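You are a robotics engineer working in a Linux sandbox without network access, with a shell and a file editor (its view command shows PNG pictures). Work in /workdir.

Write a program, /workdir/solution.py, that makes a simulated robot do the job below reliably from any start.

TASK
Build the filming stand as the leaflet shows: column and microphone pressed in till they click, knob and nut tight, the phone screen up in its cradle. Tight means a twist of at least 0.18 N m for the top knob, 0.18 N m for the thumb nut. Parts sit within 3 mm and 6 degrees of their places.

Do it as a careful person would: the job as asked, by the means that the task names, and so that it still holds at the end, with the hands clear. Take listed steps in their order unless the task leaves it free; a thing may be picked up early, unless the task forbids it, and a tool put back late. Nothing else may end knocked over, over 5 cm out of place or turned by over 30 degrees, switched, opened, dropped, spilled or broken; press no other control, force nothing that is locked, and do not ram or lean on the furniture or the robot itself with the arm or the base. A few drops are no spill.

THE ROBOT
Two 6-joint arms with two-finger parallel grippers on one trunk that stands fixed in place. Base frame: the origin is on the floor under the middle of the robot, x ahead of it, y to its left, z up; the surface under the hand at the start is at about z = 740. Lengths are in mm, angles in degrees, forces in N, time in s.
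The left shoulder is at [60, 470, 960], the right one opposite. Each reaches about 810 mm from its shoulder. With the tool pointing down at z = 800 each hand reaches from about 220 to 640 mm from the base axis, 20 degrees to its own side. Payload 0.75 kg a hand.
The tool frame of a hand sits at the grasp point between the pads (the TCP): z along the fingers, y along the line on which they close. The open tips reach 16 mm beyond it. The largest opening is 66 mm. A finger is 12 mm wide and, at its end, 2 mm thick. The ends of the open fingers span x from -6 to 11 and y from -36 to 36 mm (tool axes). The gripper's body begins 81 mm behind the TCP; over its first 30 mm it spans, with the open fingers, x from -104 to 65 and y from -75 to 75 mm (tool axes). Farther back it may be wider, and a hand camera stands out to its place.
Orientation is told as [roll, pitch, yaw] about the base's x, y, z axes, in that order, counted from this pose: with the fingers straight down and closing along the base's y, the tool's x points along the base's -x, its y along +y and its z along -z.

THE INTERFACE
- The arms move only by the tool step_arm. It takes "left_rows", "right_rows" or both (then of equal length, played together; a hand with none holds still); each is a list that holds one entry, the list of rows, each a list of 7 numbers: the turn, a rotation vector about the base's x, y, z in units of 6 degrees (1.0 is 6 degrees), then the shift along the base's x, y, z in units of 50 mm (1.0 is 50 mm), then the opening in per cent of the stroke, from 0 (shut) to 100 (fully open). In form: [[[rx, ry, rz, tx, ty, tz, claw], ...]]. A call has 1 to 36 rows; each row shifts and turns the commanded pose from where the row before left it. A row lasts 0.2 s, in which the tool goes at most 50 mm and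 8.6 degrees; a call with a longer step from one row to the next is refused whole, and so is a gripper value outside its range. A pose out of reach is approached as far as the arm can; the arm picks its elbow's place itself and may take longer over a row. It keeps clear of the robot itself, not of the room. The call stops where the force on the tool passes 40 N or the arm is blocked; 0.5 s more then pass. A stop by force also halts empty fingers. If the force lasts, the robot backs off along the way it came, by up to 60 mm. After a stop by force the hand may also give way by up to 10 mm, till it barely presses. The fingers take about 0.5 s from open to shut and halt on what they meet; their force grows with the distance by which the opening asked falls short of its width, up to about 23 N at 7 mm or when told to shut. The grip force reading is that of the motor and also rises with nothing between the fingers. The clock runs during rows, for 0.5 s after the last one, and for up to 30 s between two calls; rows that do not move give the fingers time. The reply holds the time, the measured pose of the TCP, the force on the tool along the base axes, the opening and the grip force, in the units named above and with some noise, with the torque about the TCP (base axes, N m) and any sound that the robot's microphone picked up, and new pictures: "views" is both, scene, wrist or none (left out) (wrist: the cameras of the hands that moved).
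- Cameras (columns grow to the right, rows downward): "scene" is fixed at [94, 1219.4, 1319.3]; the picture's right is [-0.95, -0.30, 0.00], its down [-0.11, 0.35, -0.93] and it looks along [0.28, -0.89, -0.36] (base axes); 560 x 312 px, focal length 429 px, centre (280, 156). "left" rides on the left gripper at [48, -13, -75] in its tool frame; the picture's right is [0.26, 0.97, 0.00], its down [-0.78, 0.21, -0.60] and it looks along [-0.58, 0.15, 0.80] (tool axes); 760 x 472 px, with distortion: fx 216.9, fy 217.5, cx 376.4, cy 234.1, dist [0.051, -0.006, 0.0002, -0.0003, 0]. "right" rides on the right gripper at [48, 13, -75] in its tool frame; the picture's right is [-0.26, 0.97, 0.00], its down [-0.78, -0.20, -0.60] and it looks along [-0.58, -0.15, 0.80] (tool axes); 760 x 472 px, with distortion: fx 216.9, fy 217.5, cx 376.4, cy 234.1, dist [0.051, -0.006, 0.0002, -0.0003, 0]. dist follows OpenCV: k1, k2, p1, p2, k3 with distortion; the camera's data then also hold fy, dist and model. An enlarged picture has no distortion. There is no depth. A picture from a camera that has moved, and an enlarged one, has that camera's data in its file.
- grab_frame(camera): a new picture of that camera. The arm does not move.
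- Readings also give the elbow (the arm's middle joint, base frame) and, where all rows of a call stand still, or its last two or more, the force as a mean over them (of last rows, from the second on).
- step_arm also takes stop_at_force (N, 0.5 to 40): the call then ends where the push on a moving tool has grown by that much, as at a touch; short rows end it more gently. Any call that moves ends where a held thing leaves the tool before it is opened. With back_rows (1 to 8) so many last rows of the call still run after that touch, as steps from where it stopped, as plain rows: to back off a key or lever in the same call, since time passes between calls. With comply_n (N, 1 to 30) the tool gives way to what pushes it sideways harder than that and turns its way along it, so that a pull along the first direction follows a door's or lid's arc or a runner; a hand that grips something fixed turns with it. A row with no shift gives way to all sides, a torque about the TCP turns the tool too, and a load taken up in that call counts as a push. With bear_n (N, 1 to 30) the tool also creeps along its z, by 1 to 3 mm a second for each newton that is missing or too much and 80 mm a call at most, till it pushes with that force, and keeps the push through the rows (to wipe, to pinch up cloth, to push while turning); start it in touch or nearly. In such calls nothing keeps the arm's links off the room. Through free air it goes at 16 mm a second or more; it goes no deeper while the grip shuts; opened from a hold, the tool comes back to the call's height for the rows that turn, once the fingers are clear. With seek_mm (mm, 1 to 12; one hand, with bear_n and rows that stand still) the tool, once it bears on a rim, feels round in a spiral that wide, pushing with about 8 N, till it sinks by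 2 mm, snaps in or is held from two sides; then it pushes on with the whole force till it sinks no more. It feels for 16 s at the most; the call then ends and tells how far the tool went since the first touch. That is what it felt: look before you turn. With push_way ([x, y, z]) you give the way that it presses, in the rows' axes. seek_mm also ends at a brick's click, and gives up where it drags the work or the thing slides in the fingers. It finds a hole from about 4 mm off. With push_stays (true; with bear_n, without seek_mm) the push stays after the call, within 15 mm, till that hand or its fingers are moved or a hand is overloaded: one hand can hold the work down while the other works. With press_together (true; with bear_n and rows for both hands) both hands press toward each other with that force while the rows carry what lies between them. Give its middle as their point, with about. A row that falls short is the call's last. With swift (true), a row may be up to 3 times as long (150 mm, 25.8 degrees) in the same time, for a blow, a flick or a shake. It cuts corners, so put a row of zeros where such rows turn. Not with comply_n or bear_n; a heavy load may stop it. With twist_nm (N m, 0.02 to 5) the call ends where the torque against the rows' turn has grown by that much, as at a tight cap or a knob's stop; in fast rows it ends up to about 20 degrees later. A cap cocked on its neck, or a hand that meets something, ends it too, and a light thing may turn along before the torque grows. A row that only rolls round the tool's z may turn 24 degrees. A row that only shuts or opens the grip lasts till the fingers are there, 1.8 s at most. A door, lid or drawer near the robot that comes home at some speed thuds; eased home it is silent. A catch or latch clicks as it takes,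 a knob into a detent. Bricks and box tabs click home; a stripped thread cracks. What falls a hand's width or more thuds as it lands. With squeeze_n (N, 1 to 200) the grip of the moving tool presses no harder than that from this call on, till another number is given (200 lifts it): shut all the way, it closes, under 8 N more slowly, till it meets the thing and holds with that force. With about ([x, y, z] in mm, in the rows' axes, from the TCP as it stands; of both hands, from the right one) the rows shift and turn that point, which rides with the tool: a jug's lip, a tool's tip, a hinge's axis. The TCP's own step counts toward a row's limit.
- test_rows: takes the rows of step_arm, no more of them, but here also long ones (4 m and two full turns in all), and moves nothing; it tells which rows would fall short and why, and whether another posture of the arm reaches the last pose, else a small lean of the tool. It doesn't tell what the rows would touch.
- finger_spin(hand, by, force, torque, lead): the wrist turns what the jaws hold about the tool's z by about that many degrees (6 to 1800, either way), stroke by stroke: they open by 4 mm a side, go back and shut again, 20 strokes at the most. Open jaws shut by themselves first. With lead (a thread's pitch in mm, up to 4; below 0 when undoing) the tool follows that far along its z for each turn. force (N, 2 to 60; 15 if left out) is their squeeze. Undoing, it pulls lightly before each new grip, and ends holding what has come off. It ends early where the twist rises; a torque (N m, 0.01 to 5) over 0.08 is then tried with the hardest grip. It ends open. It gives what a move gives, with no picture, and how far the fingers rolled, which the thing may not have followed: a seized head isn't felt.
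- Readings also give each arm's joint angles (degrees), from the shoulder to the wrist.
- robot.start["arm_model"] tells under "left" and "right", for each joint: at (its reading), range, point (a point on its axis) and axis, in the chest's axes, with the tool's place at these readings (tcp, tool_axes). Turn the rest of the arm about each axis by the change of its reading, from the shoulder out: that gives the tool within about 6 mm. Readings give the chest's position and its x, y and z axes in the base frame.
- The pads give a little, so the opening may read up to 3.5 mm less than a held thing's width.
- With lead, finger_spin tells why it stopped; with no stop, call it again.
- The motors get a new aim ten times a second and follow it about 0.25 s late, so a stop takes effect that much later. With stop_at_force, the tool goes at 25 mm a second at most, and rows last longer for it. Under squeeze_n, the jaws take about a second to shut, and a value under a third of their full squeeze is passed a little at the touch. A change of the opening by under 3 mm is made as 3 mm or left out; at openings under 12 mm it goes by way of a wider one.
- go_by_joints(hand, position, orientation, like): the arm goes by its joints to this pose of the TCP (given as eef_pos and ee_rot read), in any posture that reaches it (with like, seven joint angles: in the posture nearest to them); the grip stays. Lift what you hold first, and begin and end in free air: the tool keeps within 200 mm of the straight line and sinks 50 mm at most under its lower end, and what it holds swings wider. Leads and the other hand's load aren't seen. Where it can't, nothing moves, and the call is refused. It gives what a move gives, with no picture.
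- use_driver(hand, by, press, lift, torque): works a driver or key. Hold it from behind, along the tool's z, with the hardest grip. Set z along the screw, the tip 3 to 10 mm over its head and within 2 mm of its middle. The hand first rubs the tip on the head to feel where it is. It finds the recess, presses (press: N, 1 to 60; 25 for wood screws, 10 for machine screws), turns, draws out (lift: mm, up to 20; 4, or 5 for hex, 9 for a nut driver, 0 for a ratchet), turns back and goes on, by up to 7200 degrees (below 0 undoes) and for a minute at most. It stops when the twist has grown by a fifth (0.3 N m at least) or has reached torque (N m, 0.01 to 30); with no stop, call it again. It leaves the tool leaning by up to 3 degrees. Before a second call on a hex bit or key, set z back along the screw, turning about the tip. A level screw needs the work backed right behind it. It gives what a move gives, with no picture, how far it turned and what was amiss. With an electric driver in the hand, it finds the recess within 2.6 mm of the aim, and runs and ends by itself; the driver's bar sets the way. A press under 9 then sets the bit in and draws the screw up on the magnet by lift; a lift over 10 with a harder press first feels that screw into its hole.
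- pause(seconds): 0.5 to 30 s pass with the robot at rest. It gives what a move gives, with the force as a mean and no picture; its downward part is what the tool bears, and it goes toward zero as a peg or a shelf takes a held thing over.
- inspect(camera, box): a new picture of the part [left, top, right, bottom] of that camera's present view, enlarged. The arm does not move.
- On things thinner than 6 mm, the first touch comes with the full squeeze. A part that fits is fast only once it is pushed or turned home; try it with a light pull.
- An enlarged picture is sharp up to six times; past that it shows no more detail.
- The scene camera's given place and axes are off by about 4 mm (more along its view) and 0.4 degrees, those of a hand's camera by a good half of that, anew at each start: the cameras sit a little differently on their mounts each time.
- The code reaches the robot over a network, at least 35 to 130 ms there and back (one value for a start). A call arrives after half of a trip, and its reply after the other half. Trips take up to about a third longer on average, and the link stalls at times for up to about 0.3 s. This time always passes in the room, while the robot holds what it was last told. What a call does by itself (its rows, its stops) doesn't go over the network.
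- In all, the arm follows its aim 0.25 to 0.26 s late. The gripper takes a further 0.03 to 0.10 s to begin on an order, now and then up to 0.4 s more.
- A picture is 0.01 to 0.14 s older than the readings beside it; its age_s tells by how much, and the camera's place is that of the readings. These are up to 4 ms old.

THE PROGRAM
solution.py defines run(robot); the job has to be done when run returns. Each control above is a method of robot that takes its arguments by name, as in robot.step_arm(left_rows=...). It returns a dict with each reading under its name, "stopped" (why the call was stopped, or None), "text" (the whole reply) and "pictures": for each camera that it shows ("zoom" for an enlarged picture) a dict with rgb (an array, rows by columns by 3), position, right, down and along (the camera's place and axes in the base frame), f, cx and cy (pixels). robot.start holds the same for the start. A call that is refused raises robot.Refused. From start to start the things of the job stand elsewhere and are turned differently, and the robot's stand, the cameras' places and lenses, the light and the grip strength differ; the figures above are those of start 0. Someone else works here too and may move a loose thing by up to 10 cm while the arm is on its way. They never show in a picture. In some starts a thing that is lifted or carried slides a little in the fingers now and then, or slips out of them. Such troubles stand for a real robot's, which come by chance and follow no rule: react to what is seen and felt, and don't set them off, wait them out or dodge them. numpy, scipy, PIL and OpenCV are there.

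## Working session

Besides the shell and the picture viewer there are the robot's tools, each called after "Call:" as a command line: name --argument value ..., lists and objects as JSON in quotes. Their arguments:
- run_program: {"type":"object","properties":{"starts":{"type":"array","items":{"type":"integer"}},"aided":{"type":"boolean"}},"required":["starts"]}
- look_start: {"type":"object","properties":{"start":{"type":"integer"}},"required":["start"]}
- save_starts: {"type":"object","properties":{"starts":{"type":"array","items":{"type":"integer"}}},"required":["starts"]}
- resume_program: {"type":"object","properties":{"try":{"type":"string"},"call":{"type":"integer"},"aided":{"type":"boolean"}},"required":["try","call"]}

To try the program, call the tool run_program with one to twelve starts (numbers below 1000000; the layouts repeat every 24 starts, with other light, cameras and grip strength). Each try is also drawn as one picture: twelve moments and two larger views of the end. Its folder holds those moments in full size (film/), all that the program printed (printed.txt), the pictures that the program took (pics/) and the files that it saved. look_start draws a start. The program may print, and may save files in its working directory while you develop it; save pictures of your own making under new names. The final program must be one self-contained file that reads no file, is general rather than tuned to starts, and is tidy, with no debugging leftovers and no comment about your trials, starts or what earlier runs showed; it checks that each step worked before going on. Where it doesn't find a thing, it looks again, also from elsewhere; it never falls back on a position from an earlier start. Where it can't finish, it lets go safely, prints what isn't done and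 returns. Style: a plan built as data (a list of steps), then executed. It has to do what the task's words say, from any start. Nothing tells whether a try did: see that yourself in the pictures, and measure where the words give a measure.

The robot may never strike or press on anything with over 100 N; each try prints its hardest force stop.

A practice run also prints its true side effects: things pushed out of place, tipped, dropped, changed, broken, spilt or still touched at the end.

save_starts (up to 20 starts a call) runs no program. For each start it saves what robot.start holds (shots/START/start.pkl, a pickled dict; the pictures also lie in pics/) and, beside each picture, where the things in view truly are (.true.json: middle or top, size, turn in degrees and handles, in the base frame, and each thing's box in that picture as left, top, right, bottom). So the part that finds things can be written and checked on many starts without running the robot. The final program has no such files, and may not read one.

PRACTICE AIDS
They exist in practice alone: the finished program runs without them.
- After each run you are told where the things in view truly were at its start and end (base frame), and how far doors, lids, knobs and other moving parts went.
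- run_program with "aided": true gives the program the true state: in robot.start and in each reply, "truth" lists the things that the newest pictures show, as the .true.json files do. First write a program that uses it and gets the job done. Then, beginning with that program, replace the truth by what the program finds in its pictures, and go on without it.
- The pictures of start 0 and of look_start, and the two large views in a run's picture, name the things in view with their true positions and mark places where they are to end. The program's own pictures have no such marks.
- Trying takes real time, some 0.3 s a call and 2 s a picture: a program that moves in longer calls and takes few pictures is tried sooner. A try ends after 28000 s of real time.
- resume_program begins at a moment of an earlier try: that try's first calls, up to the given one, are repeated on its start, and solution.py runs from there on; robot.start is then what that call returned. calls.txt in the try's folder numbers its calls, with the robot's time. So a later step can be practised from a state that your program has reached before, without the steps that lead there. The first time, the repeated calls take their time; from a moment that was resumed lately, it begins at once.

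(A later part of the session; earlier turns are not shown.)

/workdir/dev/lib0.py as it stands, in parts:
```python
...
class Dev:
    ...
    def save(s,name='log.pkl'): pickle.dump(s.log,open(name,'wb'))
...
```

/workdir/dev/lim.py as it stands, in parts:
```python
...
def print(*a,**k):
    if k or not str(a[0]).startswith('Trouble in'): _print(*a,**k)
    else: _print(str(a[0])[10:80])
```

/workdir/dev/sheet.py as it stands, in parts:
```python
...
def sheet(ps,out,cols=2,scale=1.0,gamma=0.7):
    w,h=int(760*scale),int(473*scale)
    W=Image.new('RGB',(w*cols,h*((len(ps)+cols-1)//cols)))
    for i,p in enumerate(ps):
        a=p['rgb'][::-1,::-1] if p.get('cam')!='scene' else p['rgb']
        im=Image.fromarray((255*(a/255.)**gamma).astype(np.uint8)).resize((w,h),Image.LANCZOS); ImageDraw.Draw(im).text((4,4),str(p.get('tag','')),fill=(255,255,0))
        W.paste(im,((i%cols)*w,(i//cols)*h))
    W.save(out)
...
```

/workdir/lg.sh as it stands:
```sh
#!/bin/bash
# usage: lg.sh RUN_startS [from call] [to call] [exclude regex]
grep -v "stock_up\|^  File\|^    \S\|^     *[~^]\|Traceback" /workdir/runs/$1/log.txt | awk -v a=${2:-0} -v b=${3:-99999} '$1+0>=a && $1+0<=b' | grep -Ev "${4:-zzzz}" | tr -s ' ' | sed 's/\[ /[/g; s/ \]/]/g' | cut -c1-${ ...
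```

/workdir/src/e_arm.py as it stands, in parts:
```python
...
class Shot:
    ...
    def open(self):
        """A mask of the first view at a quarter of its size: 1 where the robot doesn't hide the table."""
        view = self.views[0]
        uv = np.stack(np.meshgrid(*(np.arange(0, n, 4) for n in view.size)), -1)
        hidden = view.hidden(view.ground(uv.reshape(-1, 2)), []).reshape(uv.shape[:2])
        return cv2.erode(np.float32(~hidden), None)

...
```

```bash
cd /workdir && for s in 325 339 312; do echo "== $s"; grep -n -B4 -E "TROUBLE.*(show clearly|not where)" runs/036_start$s/log.txt | cut -c1-220; done
```

```text
== 325
70- 149   267 grip 50.00 50.20
71- 152   270 fit021 look_at x7  short  0.74/160 | short [ 1.3 -0.1  1.6  0.1  0.8  1.1]
72- 152   270 choose ===== short spacer [-71.  55.  13.] l69u az1 c4 | l70ud az1 c40 [ 0. -0. 30.] True
73- 154   273 fit022 look_at x7 LOST short  0.32/103 | 
74: 154   273 TROUBLE the short spacer is not where it was
--
107- 239   438 grip 54.00 54.40
108- 242   442 fit033 look_at x1  yoke 0.91/432 | yoke[-0.5  0.7  0.6  0.   0.2  0.3]
109- 242   442 choose ===== yoke [ 87. 553.  -5.] l35u az-15 c4 | l35u az1 c0 [-25.  96.   9.] True
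110- 244   448 fit034 look_at x7 LOST yoke 0.02/11 | 
111: 244   448 TROUBLE the yoke is not where it was
--
984-1403  2730 fit132 look_at_load x1  phone 0.94/309 | phone[-1.3 -0.7 -0.4 -1.1 -0.9  0.3]
985-1406  2739 fit133 look_at_load x1  phone 0.95/316 | phone[ 0.9 -0.1  0.2  0.3  1.  -0.2]
986-1409  2744 fit134 study phone 0.76/379 short  0.96/22 yoke 0.84/241 long s 0.94/137 boom 0.79/163 washer 0.82/67 knob 0.81/87 lamp 0.98/49 lamp 0.75/112 weight 0.75/67 weight 0.75/73 nut 0.61/86 cradle 0.79/565 | han
987-1412  2746 fit135 study phone 0.43/213 short  1.00/22 yoke 0.84/236 long s 0.97/141 boom 0.77/123 washer 0.71/37 knob 0.89/127 lamp 1.00/49 lamp 0.74/109 weight 0.72/46 weight 0.74/81 nut 0.71/113 cradle 0.64/401 | p
988:1412  2746 TROUBLE the phone doesn't show clearly over its seat
== 339
46- 107   207 grip 40.10 40.50
47- 110   210 STATE 2 real 405
48- 110   210 choose ===== microphone [ 122. -320.    9.] r10^ az-154 c29 | r85u az100 c1 [ 0.  0. 56.] True
49- 112   215 fit014 look_at x7 LOST microp 0.06/17 | 
50: 112   215 TROUBLE the microphone is not where it was
--
740-1060  1856 fit104 look_at_load x1  cradle 0.92/605 | 
741-1063  1866 fit105 look_at_load x1  cradle 0.87/579 | 
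742-1066  1873 fit106 study cradle 0.84/787 column 0.60/3 yoke 0.93/255 long s 0.97/156 boom 0.79/245 washer 0.89/73 knob 0.76/91 lamp 0.86/42 lamp 0.80/43 weight 0.64/80 weight 0.70/80 nut 0.92/54 | hand[-0.8 -0.1 -0.4 
743-1069  1875 fit107 study cradle 0.48/448 yoke 0.92/248 long s 0.97/151 boom 0.80/184 washer 0.89/47 knob 0.64/136 lamp 0.77/48 lamp 0.75/54 weight 0.69/47 weight 0.64/35 nut 0.77/43 | hand[-0.3 -0.2 -0.8 -0.1 -0.2  0.
744:1069  1875 TROUBLE the cradle doesn't show clearly over its seat
--
779-1186  2104   try [-1.05  1.31  5.48] [ 0.05 -0.51 -0.13  0.3  -0.04 -0.16] [-1. -1. -1.  1.  1. -1.] [ 53.  34.  54.   3.  89. -39.]
780-1187  2106   try [-0.5   2.08  5.27] [ 0.15 -0.28 -0.51  0.08  0.07 -0.06] [-1. -1. -1.  1.  1. -1.] [ 53.  34.  54.   3.  89. -39.]
781-1188  2108 enter 0 None sank -6.46 [-0.33  2.59 13.36  1.17 -0.72  0.07]
782-1191  2109 fit122 study phone 0.50/259 column 0.40/4 short  0.83/5 yoke 0.88/318 long s 0.92/127 boom 0.83/163 washer 0.76/53 knob 0.82/81 lamp 0.57/20 lamp 0.70/112 weight 0.80/60 weight 0.73/89 nut 0.78/93 cradle 0
783:1191  2109 TROUBLE the phone doesn't show clearly over its seat
== 312
802-1128  2048 fit113 look_at_load x1  phone 0.84/272 | 
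803-1131  2057 fit114 look_at_load x1  phone 0.80/257 | 
804-1134  2062 fit115 study phone 0.66/348 short  1.00/18 yoke 0.94/269 long s 0.92/119 boom 0.89/179 washer 0.81/91 knob 0.81/110 lamp 0.93/43 lamp 0.85/122 weight 0.83/65 weight 0.81/64 nut 0.76/111 cradle 0.87/470 | 
805-1137  2065 fit116 study phone 0.38/197 short  1.00/21 yoke 0.93/268 long s 0.95/125 boom 0.77/154 washer 0.65/54 knob 0.80/99 lamp 0.93/43 lamp 0.86/124 weight 0.76/41 weight 0.78/66 nut 0.75/107 cradle 0.70/362 | ha
806:1137  2065 TROUBLE the phone doesn't show clearly over its seat
```

```bash
cd /workdir && python3 - <<'P'
from PIL import Image
fs=['036_start325/fits/134','036_start325/fits/135','036_start339/fits/107','036_start312/fits/116']
ims=[Image.open(f'runs/{f}.jpg') for f in fs]; print([i.size for i in ims])
W=max(i.width for i in ims); S=Image.new('RGB',(W,sum(i.height for i in ims))); y=0
for i in ims: S.paste(i,(0,y)); y+=i.height
S.save('dev/sheet.png')
P
W=330 ./lg.sh 036_start325 1400 1415; W=330 ./lg.sh 036_start339 1060 1070; W=330 ./lg.sh 036_start312 1125 1140
```

```text
[(1520, 473), (1520, 473), (1520, 473), (1520, 473)]
1401 2728 grip 0 55.20
1403 2730 fit132 look_at_load x1 phone 0.94/309 | phone[-1.3 -0.7 -0.4 -1.1 -0.9 0.3]
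1406 2739 fit133 look_at_load x1 phone 0.95/316 | phone[0.9 -0.1 0.2 0.3 1. -0.2]
1409 2744 fit134 study phone 0.76/379 short 0.96/22 yoke 0.84/241 long s 0.94/137 boom 0.79/163 washer 0.82/67 knob 0.81/87 lamp 0.98/49 lamp 0.75/112 weight 0.75/67 weight 0.75/73 nut 0.61/86 cradle 0.79/565 | hand[0.6 -0.8 -0.4 -0. 0. -0.] phone[0.2 0. -0.4 0.7 0.1 0.] boom[0.1 0.2 0.7 0. 0.1 0.2]
1412 2746 fit135 study phone 0.43/213 short 1.00/22 yoke 0.84/236 long s 0.97/141 boom 0.77/123 washer 0.71/37 knob 0.89/127 lamp 1.00/49 lamp 0.74/109 weight 0.72/46 weight 0.74/81 nut 0.71/113 cradle 0.64/401 | phone[-0.8 -0.8 0.9 -0.3 0.5 1.7] cradle[0.1 -0.4 0.1 -0.5 -0.1 -1.7] nut[-0.3 -0.1 0.2 -0.4 0.6 -0.]
1412 2746 TROUBLE the phone doesn't show clearly over its seat
1060 1856 fit104 look_at_load x1 cradle 0.92/605 | 
1063 1866 fit105 look_at_load x1 cradle 0.87/579 | 
1066 1873 fit106 study cradle 0.84/787 column 0.60/3 yoke 0.93/255 long s 0.97/156 boom 0.79/245 washer 0.89/73 knob 0.76/91 lamp 0.86/42 lamp 0.80/43 weight 0.64/80 weight 0.70/80 nut 0.92/54 | hand[-0.8 -0.1 -0.4 -0.1 -0. -0.1] hand[1.1 0.3 0.3 0.1 -0. 0.2] short [0.2 0. 1.3 0.4 -0.1 0.1] yoke[0. -0.1 0.3 -0.1 0. 0.9] long s[0
1069 1875 fit107 study cradle 0.48/448 yoke 0.92/248 long s 0.97/151 boom 0.80/184 washer 0.89/47 knob 0.64/136 lamp 0.77/48 lamp 0.75/54 weight 0.69/47 weight 0.64/35 nut 0.77/43 | hand[-0.3 -0.2 -0.8 -0.1 -0.2 0.1] hand[0.3 0.3 0.7 0. 0.2 -0.] cradle[-1.2 0.4 3.4 -0.2 1.4 -0.4] weight[-0.1 -0. 0.7 -0.2 -0.1 0.]
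1069 1875 TROUBLE the cradle doesn't show clearly over its seat
1125 2044 try [-0.12 1.11 -0.63] [0.12 0.25 -0.39 -0.46 0.27 0.54] [-1. -1. -1. -1. 1. 1.] [25. 34. 109. 56. 38. -120.]
1126 2046 grip 0 55.20
1128 2048 fit113 look_at_load x1 phone 0.84/272 | 
1131 2057 fit114 look_at_load x1 phone 0.80/257 | 
1134 2062 fit115 study phone 0.66/348 short 1.00/18 yoke 0.94/269 long s 0.92/119 boom 0.89/179 washer 0.81/91 knob 0.81/110 lamp 0.93/43 lamp 0.85/122 weight 0.83/65 weight 0.81/64 nut 0.76/111 cradle 0.87/470 | 
1137 2065 fit116 study phone 0.38/197 short 1.00/21 yoke 0.93/268 long s 0.95/125 boom 0.77/154 washer 0.65/54 knob 0.80/99 lamp 0.93/43 lamp 0.86/124 weight 0.76/41 weight 0.78/66 nut 0.75/107 cradle 0.70/362 | hand[0. 0.8 -0.4 -0. -0.1 -0.2] hand[0. -0.8 0.1 -0. 0.1 0.2] phone[-0.3 -2.1 -0.4 -1.5 -1.2 1.1] cradle[0.3 -0.2 0.3 
1137 2065 TROUBLE the phone doesn't show clearly over its seat
```

View /workdir/dev/sheet.png

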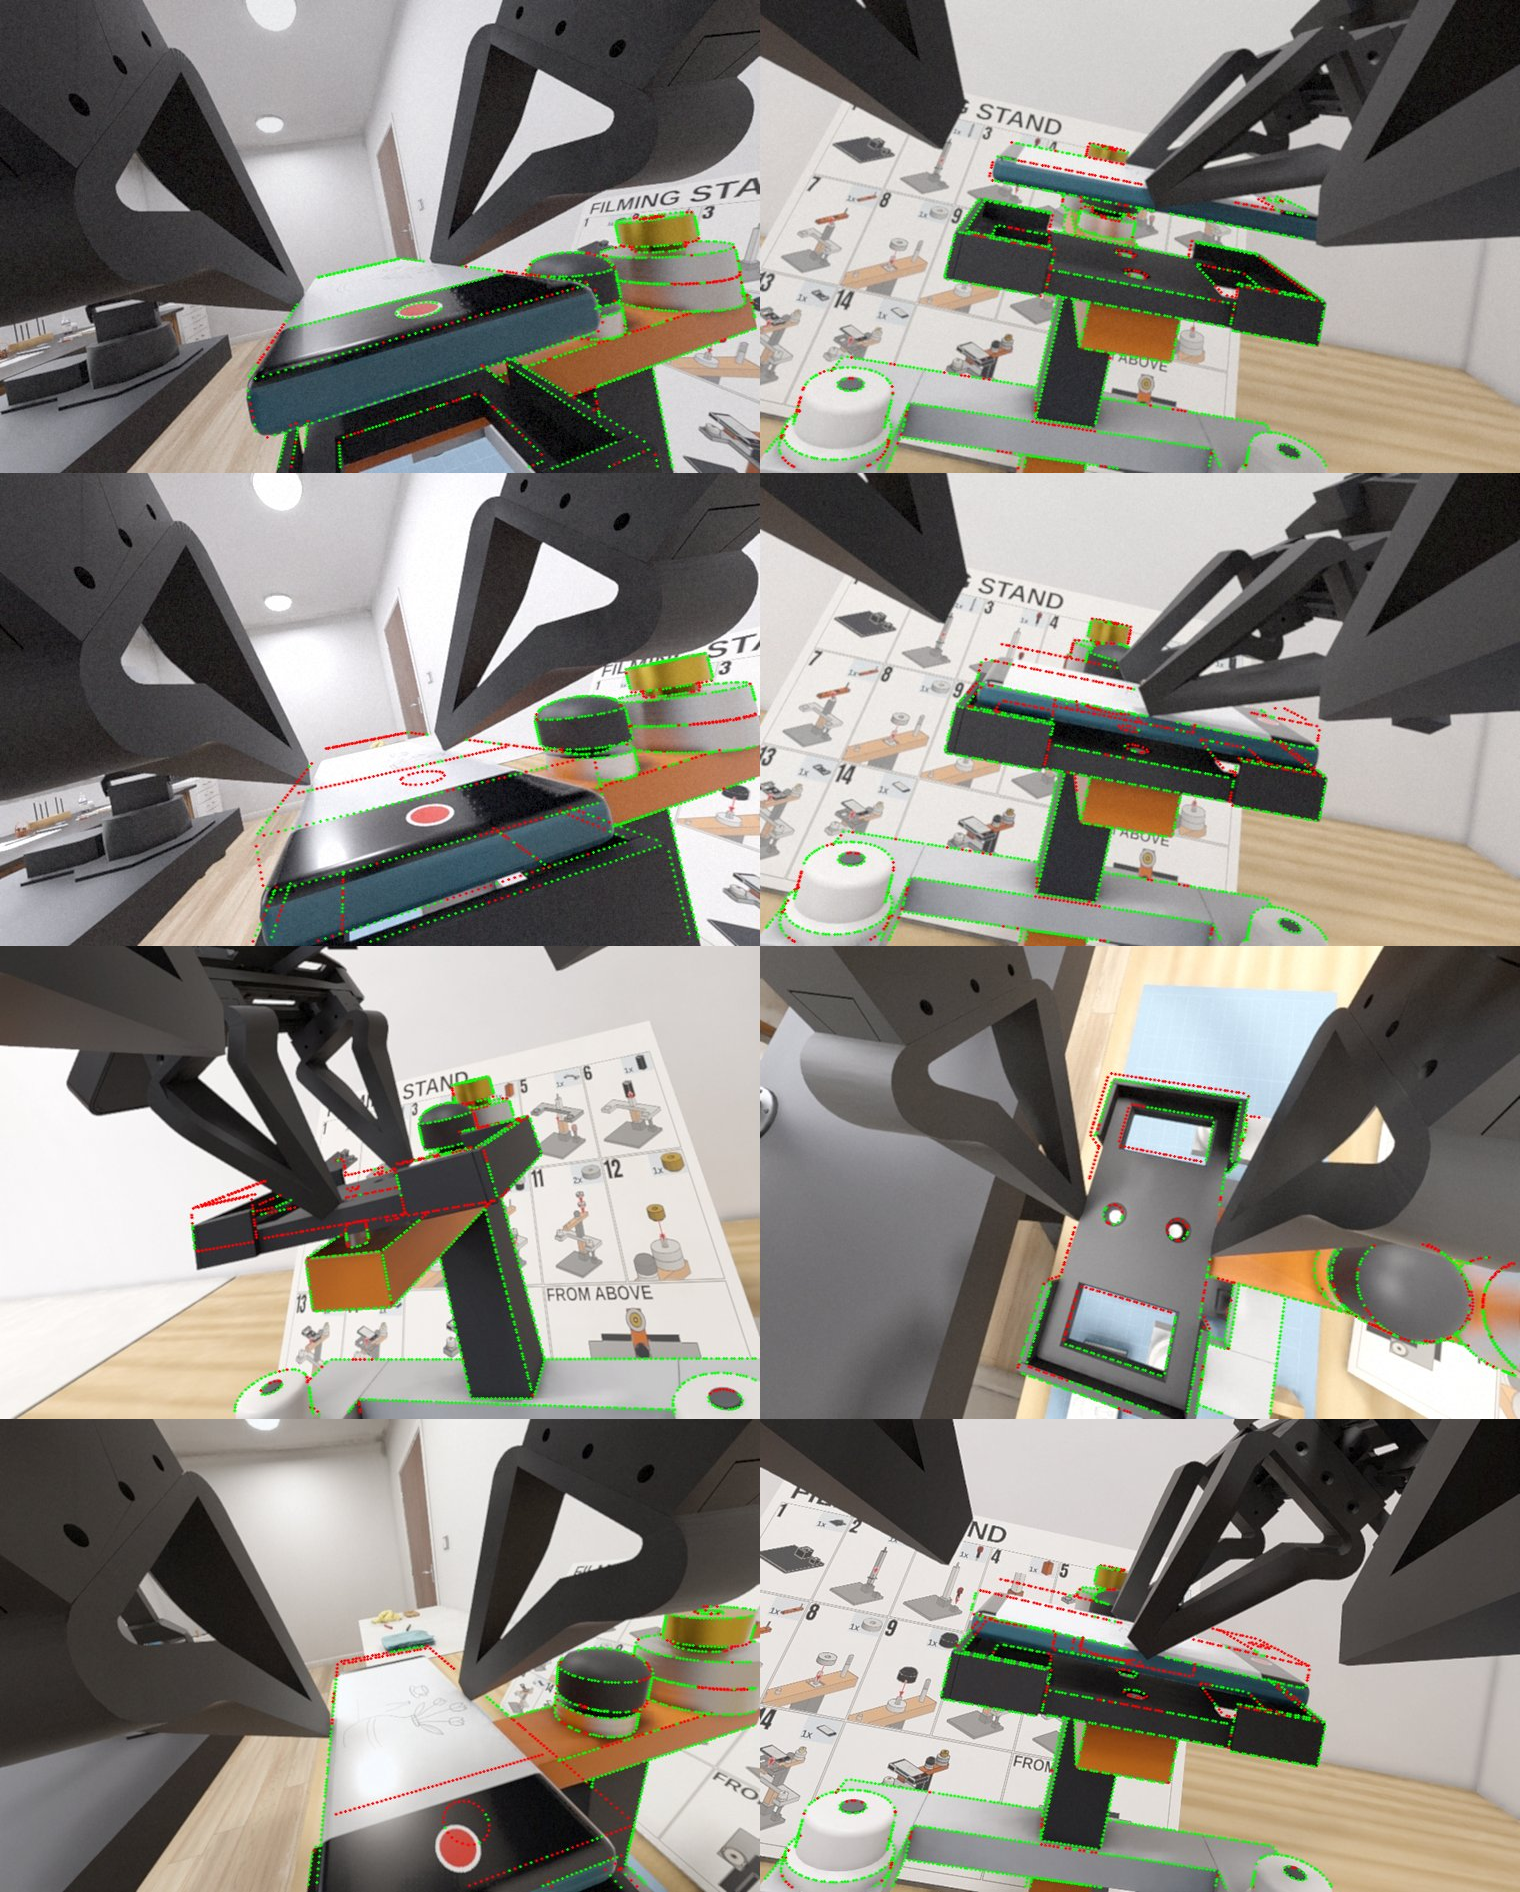

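```bash
cd /workdir && W=200 ./lg.sh 036_start325 1412 1540 "  try|grip"; echo; W=200 ./lg.sh 036_start339 1069 1300 "  try|grip"; echo;  W=200 ./lg.sh 036_start312 1137 1460 "  try|grip"
```

```text
1412 2746 fit135 study phone 0.43/213 short 1.00/22 yoke 0.84/236 long s 0.97/141 boom 0.77/123 washer 0.71/37 knob 0.89/127 lamp 1.00/49 lamp 0.74/109 weight 0.72/46 weight 0.74/81 nut 0.71/113 cradl
1412 2746 TROUBLE the phone doesn't show clearly over its seat
1417 2758 > heard: thud stopped in row 11 (right hand): the held thing left the tool; the commanded pose is now the measured one
1417 2758 TROUBLE the right arm was stopped (stopped in row 11 (right hand): the held thing left the tool; the commanded pose is now the measured one)
1450 2812 fit136 leaflet leafle 0.60/420 | leafle[-1.8 -5. 0.1 -0.2 -0. -0.7]
1450 2812 rss 379
1451 2812 fit137 look_at_load x33 LOST phone 0.18/49 | 
1451 2812 TROUBLE there is no room to set the phone down
1485 2875 fit138 leaflet leafle 0.65/529 | leafle[-1.5 -5.2 0. -0.3 0.4 0.3]
1485 2875 rss 476
1485 2875 choose ===== phone [-173. -382. -6.] r21^ az-104 c15 | r25^ az-15 c17 [0. 0. 8.] False
1487 2890 fit139 look_at x1 phone 0.95/343 | phone[0.2 1.4 1.5 1.9 0.8 0.3]
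1493 2898 fit140 look_at_load x1 phone 0.91/315 | phone[-0.7 -0.3 -0.2 -0.4 0.3 -0.1]
1495 2904 fit141 look_at_load x1 phone 0.88/309 | 
1502 2914 fit142 look_at x1 phone 0.93/333 | phone[2.6 1.4 0.5 1. 1.6 -0.1]
1502 2914 choose ===== phone [-74. -55. 12.] l53u az-15 c17 | l56u az-90 c10 [0. 14. 8.] True
1506 2929 fit143 look_at x1 phone 0.90/367 | phone[2. -0.6 0.3 -0.8 -1.8 -0.2]
1512 2937 fit144 look_at_load x1 phone 0.78/262 | 
1515 2948 fit145 look_at_load x1 phone 0.80/273 | 
1518 2954 fit146 study phone 0.72/362 column 1.00/16 yoke 0.68/15 long s 0.89/174 boom 0.86/235 washer 0.94/80 knob 0.88/163 lamp 0.79/45 weight 0.82/101 weight 0.67/75 nut 0.57/69 cradle 0.88/652 | h
1521 2957 fit147 study phone 0.73/367 column 0.89/16 yoke 0.71/42 long s 0.94/201 boom 0.84/215 washer 0.85/69 knob 0.83/106 lamp 0.82/41 weight 0.83/92 weight 0.64/65 nut 0.59/42 cradle 0.92/641 | ph
1523 2961 enter 0 None sank 3.96 [0.55 -0.71 2.94 -0.27 0.17 0.32]
1524 2962 slide 6.00 -3.00 [0.48 -0.73 -0.06 -0.19 -0.13 0.15]
1530 2968 fit148 study column 1.00/15 yoke 0.80/35 long s 0.95/212 boom 0.95/287 washer 0.98/99 knob 0.80/127 lamp 0.80/48 weight 0.87/90 weight 0.78/62 nut 0.65/90 cradle 0.86/603 phone 0.85/352 | ha
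1530 2968 GAUGE phone [-0.67 -1.19 0.09 -0.16 -0.54 0.12]
1530 2968 STATE 19
1537 2980 real 6361.66 cpu 192.54

1069 1875 fit107 study cradle 0.48/448 yoke 0.92/248 long s 0.97/151 boom 0.80/184 washer 0.89/47 knob 0.64/136 lamp 0.77/48 lamp 0.75/54 weight 0.69/47 weight 0.64/35 nut 0.77/43 | hand[-0.3 -0.2 -0.
1069 1875 TROUBLE the cradle doesn't show clearly over its seat
1097 1926 > heard: thud stopped in row 7 (left hand): the held thing left the tool; the commanded pose is now the measured one
1097 1926 TROUBLE the left arm was stopped (stopped in row 7 (left hand): the held thing left the tool; the commanded pose is now the measured one)
1105 1943 fit108 leaflet leafle 0.71/459 | leafle[-0.8 -1.4 -0. -0.2 0.5 -0.4]
1105 1943 rss 379
1106 1943 fit109 look_at_load x33 LOST cradle 0.01/2 | 
1106 1943 TROUBLE there is no room to set the cradle down
1140 2011 fit110 leaflet leafle 0.67/561 | leafle[-0.7 -1.3 -0. -0.2 0.2 -0.4]
1140 2011 rss 390
1140 2011 choose ===== cradle [8. 345. -1.] l55u az-116 c40 | l55u az-91 c17 [0. 0. 8.] True
1142 2029 fit111 look_at x1 cradle 0.74/489 | cradle[-1. -1. 1.2 0.3 0.4 -0.1]
1148 2037 fit112 look_at_load x1 cradle 0.88/378 | cradle[0.8 -0.2 -0.3 0.3 0.5 0.2]
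1150 2042 fit113 look_at_load x1 cradle 0.86/366 | 
1153 2048 fit114 study cradle 0.83/613 column 1.00/4 short 1.00/11 yoke 0.90/394 long s 1.00/183 boom 0.85/271 washer 0.85/51 knob 0.77/41 lamp 0.83/132 lamp 0.78/21 weight 0.75/57 weight 0.63/59 nut 
1156 2050 fit115 study cradle 0.84/616 short 1.00/9 yoke 0.89/419 long s 0.99/203 boom 0.73/132 washer 0.94/17 knob 0.86/59 lamp 0.80/152 lamp 0.68/19 weight 0.72/58 weight 0.51/58 nut 0.80/82 | 
1159 2056 enter 0 None sank -0.34 [0.24 -1.43 6.04 -0.62 0.08 0.36]
1160 2059 enter 0 rock sank 5.16 [-0.37 -0.29 0.54 0.07 0.17 0.15]
1166 2064 fit116 study column 1.00/4 short 1.00/4 yoke 0.90/287 long s 0.99/188 boom 0.88/215 washer 0.90/112 knob 0.86/183 lamp 0.82/117 lamp 0.67/10 weight 0.80/70 weight 0.76/78 nut 0.76/124 cradle
1166 2064 GAUGE cradle [-0.17 0.26 0.48 0.01 0.22 0.4]
1166 2064 STATE 18 real 4992
1166 2064 choose ===== phone [-90. -200. 11.] r5u az92 c0 | r5u az89 c13 [-0. 0. 6.] True
1169 2077 fit117 look_at x1 phone 0.89/333 | phone[-0.1 0.2 0.7 0.1 0.3 -0.1]
1176 2086 fit118 look_at_load x1 phone 0.90/295 | phone[-0.8 -0.3 -0.4 -0.1 -0.3 0.3]
1178 2092 fit119 look_at_load x1 phone 0.92/302 | 
1181 2098 fit120 study phone 0.79/390 short 0.91/10 yoke 0.88/356 long s 0.93/114 boom 0.93/164 washer 0.80/79 knob 0.83/85 lamp 0.85/67 lamp 0.68/108 weight 0.83/63 weight 0.77/72 nut 0.69/87 cradle 
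1184 2100 fit121 study phone 0.70/364 short 0.83/5 yoke 0.91/344 long s 0.93/119 boom 0.96/153 washer 0.83/38 knob 0.80/67 lamp 0.71/46 lamp 0.70/112 weight 0.82/50 weight 0.73/71 nut 0.69/74 cradle 0
1188 2108 enter 0 None sank -6.46 [-0.33 2.59 13.36 1.17 -0.72 0.07]
1191 2109 fit122 study phone 0.50/259 column 0.40/4 short 0.83/5 yoke 0.88/318 long s 0.92/127 boom 0.83/163 washer 0.76/53 knob 0.82/81 lamp 0.57/20 lamp 0.70/112 weight 0.80/60 weight 0.73/89 nut 0.
1191 2109 TROUBLE the phone doesn't show clearly over its seat
1206 2137 > heard: thud stopped in row 10 (right hand): the held thing left the tool; the commanded pose is now the measured one
1206 2137 TROUBLE the right arm was stopped (stopped in row 10 (right hand): the held thing left the tool; the commanded pose is now the measured one)
1227 2172 fit123 leaflet leafle 0.73/426 | leafle[-1.1 -2. 0. -0.2 0.3 -0.5]
1227 2172 rss 390
1228 2172 fit124 look_at_load x33 LOST phone 0.04/9 | 
1228 2172 TROUBLE there is no room to set the phone down
1264 2238 fit125 leaflet leafle 0.69/579 | leafle[-0.8 -1.6 -0. -0.2 0.2 -0.4]
1264 2238 rss 475
1264 2238 choose ===== phone [7. -264. 0.] r6^ az99 c50 | r5^ az104 c42 [0. 0. 8.] True
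1266 2251 fit126 look_at x1 phone 0.87/314 | phone[0.5 -0. -0.2 0.7 -2.3 -0.3]
1272 2258 fit127 look_at_load x1 phone 0.77/246 | phone[0.7 -0.1 -0.1 -0.4 -0.4 -0.3]
1274 2264 fit128 look_at_load x1 phone 0.84/271 | 
1277 2270 fit129 study phone 0.75/379 column 0.80/12 short 0.86/31 yoke 0.91/354 long s 0.93/129 boom 0.95/221 washer 0.83/96 knob 0.68/131 lamp 0.91/49 lamp 0.71/114 weight 0.83/80 weight 0.84/65 nut
1280 2272 fit130 study phone 0.65/337 column 0.94/15 short 0.80/16 yoke 0.91/327 long s 0.96/136 boom 0.95/219 washer 0.86/75 knob 0.64/105 lamp 0.93/38 lamp 0.73/110 weight 0.84/74 weight 0.80/74 nut
1282 2276 enter 0 None sank 6.20 [-0.42 0.07 0.7 0.16 -0.07 0.08]
1288 2282 fit131 study column 0.86/12 short 0.85/28 yoke 0.91/424 long s 0.91/124 boom 0.90/209 washer 0.88/79 knob 0.74/175 lamp 0.92/66 lamp 0.77/142 weight 0.79/89 weight 0.78/79 nut 0.63/26 cradle
1288 2282 GAUGE phone [0.27 -0.79 -0.01 -0.06 -0.94 0.11]
1288 2282 STATE 19
1295 2294 real 5235.37 cpu 171.68

1137 2065 fit116 study phone 0.38/197 short 1.00/21 yoke 0.93/268 long s 0.95/125 boom 0.77/154 washer 0.65/54 knob 0.80/99 lamp 0.93/43 lamp 0.86/124 weight 0.76/41 weight 0.78/66 nut 0.75/107 cradle
1137 2065 TROUBLE the phone doesn't show clearly over its seat
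1174 2131 fit117 leaflet leafle 0.67/498 | leafle[-1.9 -2.9 0.1 -0.2 0.2 -0.6]
1174 2131 rss 375
1175 2131 fit118 look_at_load x3 phone 0.88/271 | phone[3.8 2.1 7.7 1.1 -0.7 -0.5]
1175 2131 choose ===== phone [-197. -503. 320.] r7u az26 c0 | r33u az135 c19 [0. 1. 16.] False
1176 2145 > heard: thud stopped in row 22 (right hand): the held thing left the tool; the commanded pose is now the measured one
1176 2145 TROUBLE the right arm was stopped (stopped in row 22 (right hand): the held thing left the tool; the commanded pose is now the measured one)
1211 2204 fit119 leaflet leafle 0.64/534 | leafle[-1.7 -2.8 0.1 -0.3 0.2 -0.6]
1211 2204 rss 466
1211 2204 choose ===== phone [-97. -258. 10.] r9u az91 c0 | r0^ az21 c22 [0. 0. 6.] False
1213 2221 fit120 look_at x1 phone 0.95/345 | 
1219 2229 fit121 look_at_load x1 phone 0.93/292 | 
1221 2232 fit122 look_at_load x1 phone 0.95/298 | 
1228 2240 fit123 look_at x7 LOST phone 0.14/53 | 
1228 2240 TROUBLE the phone didn't stay where it was set down
1263 2300 fit124 leaflet leafle 0.63/525 | leafle[-1.7 -2.7 0. -0.3 0.1 -0.5]
1263 2300 rss 475
1263 2300 choose ===== phone [-120. -156. 9.] r55u az127 c12 | r65u az91 c7 [0. 0. 8.] True
1265 2316 fit125 look_at x1 phone 0.96/390 | phone[-1. 1.7 -0.5 0.4 0.1 0.4]
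1271 2324 fit126 look_at_load x1 phone 0.87/281 | phone[-0.6 -1. -1.7 2.1 -1.1 -0.1]
1273 2329 fit127 look_at_load x1 phone 0.86/271 | phone[0.3 -0.1 1. -0.2 0.3 0.9]
1276 2335 fit128 study phone 0.87/391 column 1.00/16 yoke 0.50/2 long s 0.98/135 boom 0.92/257 washer 0.92/99 knob 0.88/163 lamp 0.76/35 weight 0.85/82 weight 0.81/82 nut 0.86/125 cradle 0.86/651 | ba
1279 2337 fit129 study phone 0.87/393 column 1.00/16 yoke 0.20/1 long s 0.94/146 boom 0.84/194 washer 0.85/73 knob 0.85/127 lamp 0.84/41 weight 0.83/80 weight 0.80/88 nut 0.67/68 cradle 0.88/676 | 
1281 2341 enter 0 None sank 0.12 [-0.18 0.18 6.78 0.55 -0.11 0.09]
1282 2344 enter 0 rock sank -0.06 [0.42 0.93 6.96 0.54 -0.35 -0.06]
1285 2345 fit130 study phone 0.88/417 column 0.94/16 long s 0.93/128 boom 0.86/202 washer 0.88/95 knob 0.77/139 lamp 0.83/39 weight 0.90/83 weight 0.78/76 nut 0.77/89 cradle 0.88/677 | 
1290 2353 dipped [-2.37 0.6 7.22 0.32 6.64 0.29] 6.90
1291 2355 drawn [-1.98 2.44 7.43 0.14 7.37 0.75]
1292 2357 enter 1 [1. 0. 0.] sank 0.25 [-0.75 1.82 6.65 0.53 -0.29 0.12]
1293 2360 enter 1 rock sank 0.23 [-0.81 1.84 6.67 0.75 -0.11 -0.01]
1296 2361 fit131 study phone 0.87/414 column 0.94/16 long s 0.96/129 boom 0.88/207 washer 0.91/97 knob 0.79/139 lamp 0.83/38 weight 0.88/80 weight 0.81/79 nut 0.74/82 cradle 0.87/673 | hand[-1. 0.5 -0
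1299 2367 dipped [2.85 0.5 10.23 0.38 -6.63 -0.36] 6.90
1300 2368 drawn [1.12 -2.47 10.05 0.62 -7. -0.9]
1301 2370 enter 2 [-1. 0. 0.] sank -0.04 [-0.89 1.1 6.94 0.43 -0.25 0.06]
1302 2374 enter 2 rock sank 0.07 [-0.87 0.29 6.83 0.48 -0.12 -0.15]
1305 2375 fit132 study phone 0.76/416 column 1.00/16 long s 0.95/126 boom 0.79/183 washer 0.80/82 knob 0.77/144 lamp 0.85/41 weight 0.91/79 weight 0.73/69 nut 0.70/80 cradle 0.81/618 | phone[0.6 0.5 0
1309 2382 enter 3 None sank 0.22 [0.52 0.64 6.68 0.46 -0.07 -0.23]
1310 2385 enter 3 rock sank 0.19 [-0.43 0.91 6.71 0.66 -0.05 -0.14]
1313 2386 fit133 study phone 0.78/423 column 0.94/16 long s 0.97/119 boom 0.87/202 washer 0.90/93 knob 0.76/143 lamp 0.81/39 weight 0.90/78 weight 0.70/64 nut 0.74/87 cradle 0.79/607 | cradle[0.1 -0.1
1316 2391 dipped [-2.81 0.51 6.21 0.36 6.99 0.08] 6.90
1317 2393 drawn [0.58 1.56 4.97 0.1 7.07 0.37]
1318 2395 enter 4 [1. 0. 0.] sank 0.39 [-0.01 0.49 6.51 0.43 -0.12 0.02]
1319 2398 enter 4 rock sank 0.34 [-0.07 -0.66 6.56 0.36 -0.06 -0.28]
1322 2399 fit134 study phone 0.82/444 column 1.00/13 long s 0.95/138 boom 0.83/194 washer 0.85/76 knob 0.71/128 lamp 0.82/42 weight 0.76/69 weight 0.78/83 nut 0.64/69 cradle 0.76/568 | 
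1325 2404 dipped [2.93 0.92 9.78 0.49 -6.59 -0.37] 6.90
1326 2406 drawn [0.69 -1.04 9.3 0.62 -7.18 -0.58]
1327 2408 enter 5 [-1. 0. 0.] sank 0.53 [-0.31 0.69 6.37 0.52 -0.33 -0.29]
1328 2411 enter 5 rock sank 0.55 [-0.33 0.46 6.35 0.51 -0.29 0.18]
1331 2412 fit135 study phone 0.77/418 column 0.83/15 long s 0.96/120 boom 0.78/189 washer 0.80/79 knob 0.72/128 lamp 0.86/42 weight 0.82/75 weight 0.65/63 nut 0.71/81 cradle 0.74/571 | 
1333 2417 enter 6 None sank 0.09 [-0.39 1.55 6.81 0.47 -0.23 0.13]
1334 2420 enter 6 rock sank -0.02 [-0.5 0.18 6.92 0.24 -0.19 -0.18]
1337 2421 fit136 study phone 0.77/416 column 1.00/16 long s 0.95/125 boom 0.85/213 washer 0.86/65 knob 0.74/118 lamp 0.86/43 weight 0.77/57 weight 0.62/60 nut 0.67/72 cradle 0.74/568 | hand[0.7 -0.7 -
1342 2429 dipped [-3.4 0.21 6.07 0.09 6.74 0.03] 6.90
1343 2431 drawn [-0.34 1.48 4.54 -0.02 7.24 0.51]
1344 2433 enter 7 [1. 0. 0.] sank 0.33 [1.2 0.87 6.57 0.69 -0.13 -0.58]
1345 2436 enter 7 rock sank 1.61 [0.76 0.22 5.29 0.54 0.45 -0.33]
1348 2437 fit137 study phone 0.79/408 column 0.92/11 long s 0.89/119 boom 0.76/157 washer 0.74/42 knob 0.75/129 lamp 0.83/38 weight 0.73/44 weight 0.77/83 nut 0.73/74 cradle 0.79/575 | hand[-0.4 0.8 -
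1352 2444 dipped [2.25 1.3 8.5 0.58 -6.8 -0.03] 6.90
1353 2446 drawn [-1.36 -1.04 8.39 0.67 -7.08 -0.22]
1354 2448 enter 8 [-1. 0. 0.] sank 1.00 [-0.43 0.91 5.9 0.58 -0.38 0.13]
1355 2451 enter 8 rock sank 1.28 [0.37 0.59 5.62 0.65 -0.26 -0.]
1355 2451 TROUBLE the phone doesn't go in
1392 2518 fit138 leaflet leafle 0.63/481 | leafle[-2. -2.6 0.1 -0.2 0.3 -0.6]
1392 2518 rss 475
1393 2518 fit139 look_at_load x1 phone 0.82/254 | phone[-0.3 0.5 3.5 -2.2 -1.4 -1.6]
1393 2518 choose ===== phone [-199. -505. 325.] r7u az28 c0 | r64u az1 c23 [-1. -3. 11.] False
1395 2537 fit140 look_at_load x1 phone 0.84/276 | phone[4.4 -0. 2.8 1.1 4.9 -0.3]
1395 2537 choose ===== phone [-75. -56. 47.] r64u az0 c0 | r69u az2 c82 [-1. -5. 16.] False
1397 2545 fit141 look_at_load x1 phone 0.83/275 | 
1404 2554 fit142 look_at x1 phone 0.91/320 | phone[0.8 1.6 0.4 0.3 -0.4 2.]
1404 2554 choose ===== phone [-75. -53. 12.] r35^ az2 c15 | r35^ az92 c49 [-0. 0. 8.] True
1406 2562 fit143 look_at x1 phone 0.89/320 | phone[-2.5 -0.7 0.2 0.7 0.1 -0.]
1413 2571 fit144 look_at_load x1 phone 0.89/293 | phone[-0.1 0.4 0.3 -0.7 0.7 -0.6]
1416 2584 fit145 look_at_load x1 phone 0.85/283 | 
1419 2590 fit146 study phone 0.64/352 yoke 0.92/145 long s 1.00/29 boom 0.84/101 washer 0.88/67 knob 0.78/87 lamp 0.96/22 lamp 0.84/92 weight 0.82/55 weight 0.82/70 nut 0.42/11 cradle 0.82/511 | phone
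1422 2592 fit147 study phone 0.67/369 yoke 0.92/146 long s 0.96/26 boom 0.88/91 washer 0.80/28 knob 0.79/112 lamp 0.69/25 lamp 0.82/86 weight 0.85/50 weight 0.78/35 nut 0.64/14 cradle 0.80/391 | cradl
1426 2599 enter 0 None sank -0.17 [1.37 0.85 7.07 0.64 -0.64 0.12]
1427 2602 enter 0 rock sank 1.22 [-0.17 -0.62 5.68 0.07 -0.17 -0.25]
1430 2603 fit148 study phone 0.65/362 yoke 0.93/141 long s 1.00/28 boom 0.90/97 washer 0.78/29 knob 0.78/116 lamp 0.88/29 lamp 0.84/92 weight 0.80/56 weight 0.77/53 nut 0.70/14 cradle 0.80/427 | cradl
1433 2609 dipped [2.47 0.92 4.99 0.06 -7.21 0.1] 6.90
1434 2610 drawn [0.22 -1.17 4.03 -0.01 -7.1 -0.28]
1435 2612 enter 1 [-1. 0. 0.] sank 5.17 [0.72 0.26 1.73 0.1 -0.11 -0.13]
1436 2613 slide 6.00 -3.00 [1.03 0.91 1.16 0.49 -0.22 0.03]
1437 2615 slide 5.00 -3.00 [0.38 0.87 1.46 0.22 -0.19 -0.09]
1438 2617 slide 5.00 -3.00 [0.27 0.79 1.69 0.29 -0.08 -0.14]
1444 2622 fit149 study yoke 0.93/194 long s 1.00/29 boom 0.83/101 washer 0.71/36 knob 0.83/149 lamp 0.82/60 lamp 0.83/95 weight 0.76/70 weight 0.72/92 nut 0.65/48 cradle 0.88/590 phone 0.85/464 | phon
1444 2622 GAUGE phone [0.04 -0.49 0.03 0.05 -0.89 0.17]
1444 2622 STATE 19
1451 2634 real 6106.63 cpu 159.54
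```

```bash
cd /workdir && cat > dev/sh.py <<'P'
import sys
from PIL import Image
ims=[Image.open('runs/%s/fits/%03d.jpg'%(a.split(':')[0],int(k))) for a in sys.argv[1:] for k in a.split(':')[1].split(',')]
rows=[];cur=[]
for i in ims:
    if sum(j.width for j in cur)+i.width>1600: rows.append(cur); cur=[]
    cur.append(i)
rows.append(cur)
S=Image.new('RGB',(max(sum(i.width for i in r) for r in rows),sum(max(i.height for i in r) for r in rows))); y=0
for r in rows:
    x=0
    for i in r: S.paste(i,(x,y)); x+=i.width
    y+=max(i.height for i in r)
S.save('dev/sheet.png')
P
python3 dev/sh.py 036_start312:131,135; sed -n 60,176p src/b_parts.py
```

```text
        shape.rod(3.8, 15.6, 21.5, x, rings=[0])
    return shape


def disc_shape(radius, height, hole):
    return Shape().rod(radius, 0, height).ring(hole, height)


def knob_shape():
    dome = [(15 * np.cos(a), 17 + 6.8 * np.sin(a)) for a in np.radians(np.linspace(0, 80, 6))]
    return Shape().rod(8.5, 0, 4, rings=[0]).rod(15.7, 4, 17).lathe(dome)


def nut_shape():
    return Shape().rod(8.7, 0, 3.6, rings=[0]).rod(12.75, 3.6, 15.9).ring(4.1, 15.9)


def lamp_shape():
    return (Shape().lathe([(1, 0), (13.5, 0), (14.75, 1.3), (14.75, 23.6)]).rod(20, 23.6, 28.8)
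            .lathe([(17, 28.8), (17, 43), (16.6, 44.5), (15.5, 45.6), (14, 46)]).ring(5, 46.2))


def cradle_shape():
    shape = Shape().solid(rect(-28.7, 28.7, -60, 60, 0) + rect(-28.7, 28.7, -60, 60, 7.8))
    wall = [(-31.5, 31), (-31.5, 62.4), (31.5, 62.4), (31.5, 31), (28.8, 31), (28.8, 59.8), (-28.8, 59.8), (-28.8, 31)]
    for side in (-1, 1):
        for z in (0.1, 7.8):
            shape.line((side * 28.7, -31, z), (side * 28.7, 31, z))
        shape.ring(4.2, 7.8, side * 14).loop(rect(-20, 20, side * 31, side * 52.5, 7.8))
        shape.loop([(x, side * y, 14.7) for x, y in wall])
        for x, y in wall[:4]:
            shape.line((x, side * y, 0), (x, side * y, 14.7))
        for (x0, y0), (x1, y1) in zip(wall[:3], wall[1:4]):
            shape.line((x0, side * y0, 0.1), (x1, side * y1, 0.1))
        for x0, x1, y0 in ((-31.5, -28.8, 31), (28.8, 31.5, 31), (-31.5, 31.5, 59.8)):
            shape.solid(rect(x0, x1, side * y0, side * 62.4, 0) + rect(x0, x1, side * y0, side * 62.4, 14.7))
    return shape


def phone_shape():
    shape = Shape().box(-27.6, 27.6, -58.5, 58.5, 0.6, 8.4).ring(4.2, 8.7, 0, -49.5)
    return shape.line((-26, -40.2, 8.7), (26, -40.2, 8.7)).line((-26, 52.7, 8.7), (26, 52.7, 8.7))


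def leaflet_shape():
    board = [(0, -211, -4), (0, 211, -4), (146, 211, 255), (146, -211, 255)]
    return Shape(3.0, berth=2).solid(board + [(250, y, z) for _, y, z in board]).loop(board)


def slab(x0, x1, y0, y1, z0, z1, **options):
    return Shape(**options).solid(rect(x0, x1, y0, y1, z0) + rect(x0, x1, y0, y1, z1))


SHAPES = {
    "base": base_shape(), "column": column_shape(), "microphone": mic_shape(),
    "short spacer": spacer_shape(55), "long spacer": spacer_shape(75), "yoke": yoke_shape(), "boom": boom_shape(),
    "washer": disc_shape(15, 9, 4.25), "weight": disc_shape(21, 11.9, 4.1), "knob": knob_shape(), "nut": nut_shape(),
    "lamp": lamp_shape(), "cradle": cradle_shape(), "phone": phone_shape(),
    "column rest": Shape().post(44, 0, 32).loop(square(21.4, 32)),
    "microphone rest": Shape().post(26, 0, 18).ring(3.5, 18),
    "leaflet": leaflet_shape(),
}


# The gripper in its tool frame. A finger's frame lies on its gripping face; side is +1 or -1 along y.
def finger_shape(side):
    tip = [(-1.3, 0, 15.8), (8.5, 0, 15.8), (-1.3, 2.5, 15.8), (8.5, 2.5, 15.8)]
    knee = [(-19, 4.5, -38), (18.5, 4.5, -38), (-19, 16, -38), (18.5, 22, -38)]
    heel = [(-25, 6, -54), (26, 6, -48), (26, 24, -48), (26, 6, -56), (26, 24, -56), (-22, 20, -54)]
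    root = [(x, y, -79) for x in (-21, 21) for y in (7, 27)]
    shape = Shape(halo=1.8)
    for corners in (tip + knee, knee + heel + root):
        shape.solid([(x, side * y, z) for x, y, z in corners])
    return shape


def palm_shape(side):
    shape = Shape(halo=2.0, berth=4)
    for x0, x1, y0, y1, z0, z1 in ((-22, 22, -75, 75, -104, -79), (20, 34, -35, 35, -104, -79),
                                   (-39, 22, -23, 23, -215, -104), (-66, -38, -15, 15, -136, -104)):
        shape.solid(rect(x0, x1, y0, y1, z0) + rect(x0, x1, y0, y1, z1))
    shape.solid([(x, y, z) for x, z in ((-108, -116), (-99, -88), (-58, -108), (-69, -139)) for y in (-23, 23)])
    return shape.solid([(x, side * y, z) for x, z in ((44, -84), (54, -70), (67, -80), (58, -94), (34, -92))
                        for y in (4, 26)])


FOREARM_SHAPE = slab(-30, 320, -28, 28, -26, 26, halo=2.0, berth=12)
UPPER_ARM_SHAPE = slab(-25, 85, -35, 35, 0, 330, halo=2.0, berth=12)

# What the arms keep clear of: the table, the wall at its right end, the robot's own stand (in its frame)
# and, till they are found, the room that the parts and the leaflet may take
TABLE_SHAPE = slab(TABLE_FRONT, 600, -700, 700, -60, TABLE_LEVEL).solid(
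    rect(-150, 150, -400, 400, -60) + rect(-150, 150, -400, 400, 0))
WALL_SHAPE = slab(-700, 600, -800, -695, -60, 900)
STAND_SHAPE = slab(-300, 175, -620, 620, 600, 833).rod(95, 833, 910, 60, 470).rod(95, 833, 910, 60, -470)
UNSEEN_SHAPE = slab(-200, 250, -480, 480, 0, 230).solid(rect(168, 500, -350, 400, 0) + rect(320, 500, -350, 400, 275))

# A part's paints from its foot up (each reaches to that height), the turn about its z that changes nothing,
# and the ways in which it can rest (tilts about its x and y), the usual one first
KINDS = {
    "base": ({"dark": 99}, 360, [(0, 0)]),
    "yoke": ({"pale": 99}, 360, [(0, 0), (180, 0)]),
    "boom": ({"orange": 15.7, "pale": 99}, 360, [(0, 0), (90, 0), (-90, 0)]),
    "cradle": ({"dark": 99}, 180, [(0, 0), (180, 0)]),
    "phone": ({"pale": 99}, 360, [(0, 0)]),
    "column rest": ({"wood": 99}, 90, [(0, 0)]),
    "column": ({"pale": 999}, 90, [(0, 91.7)]),
    "lamp": ({"dark": 23.7, "pale": 99}, 0, [(0, 0), (0, 77), (0, 101), (0, 180)]),
    "long spacer": ({"dark": 99}, 90, [(0, 0), (0, 90)]),
    "short spacer": ({"orange": 99}, 90, [(0, 0), (0, 90)]),
    "microphone rest": ({"wood": 99}, 90, [(0, 0)]),
    "microphone": ({"pale": 13.8, "dark": 43.6, "red": 99}, 0, [(0, 83)]),
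    "weight": ({"pale": 99}, 0, [(0, 0), (0, 90)]),
    "knob": ({"dark": 99}, 0, [(0, 0), (0, 90), (0, 170)]),
    "washer": ({"pale": 99}, 0, [(0, 0), (0, 90)]),
    "nut": ({"brass": 99}, 0, [(0, 0), (0, 180), (0, 90)]),
}
```

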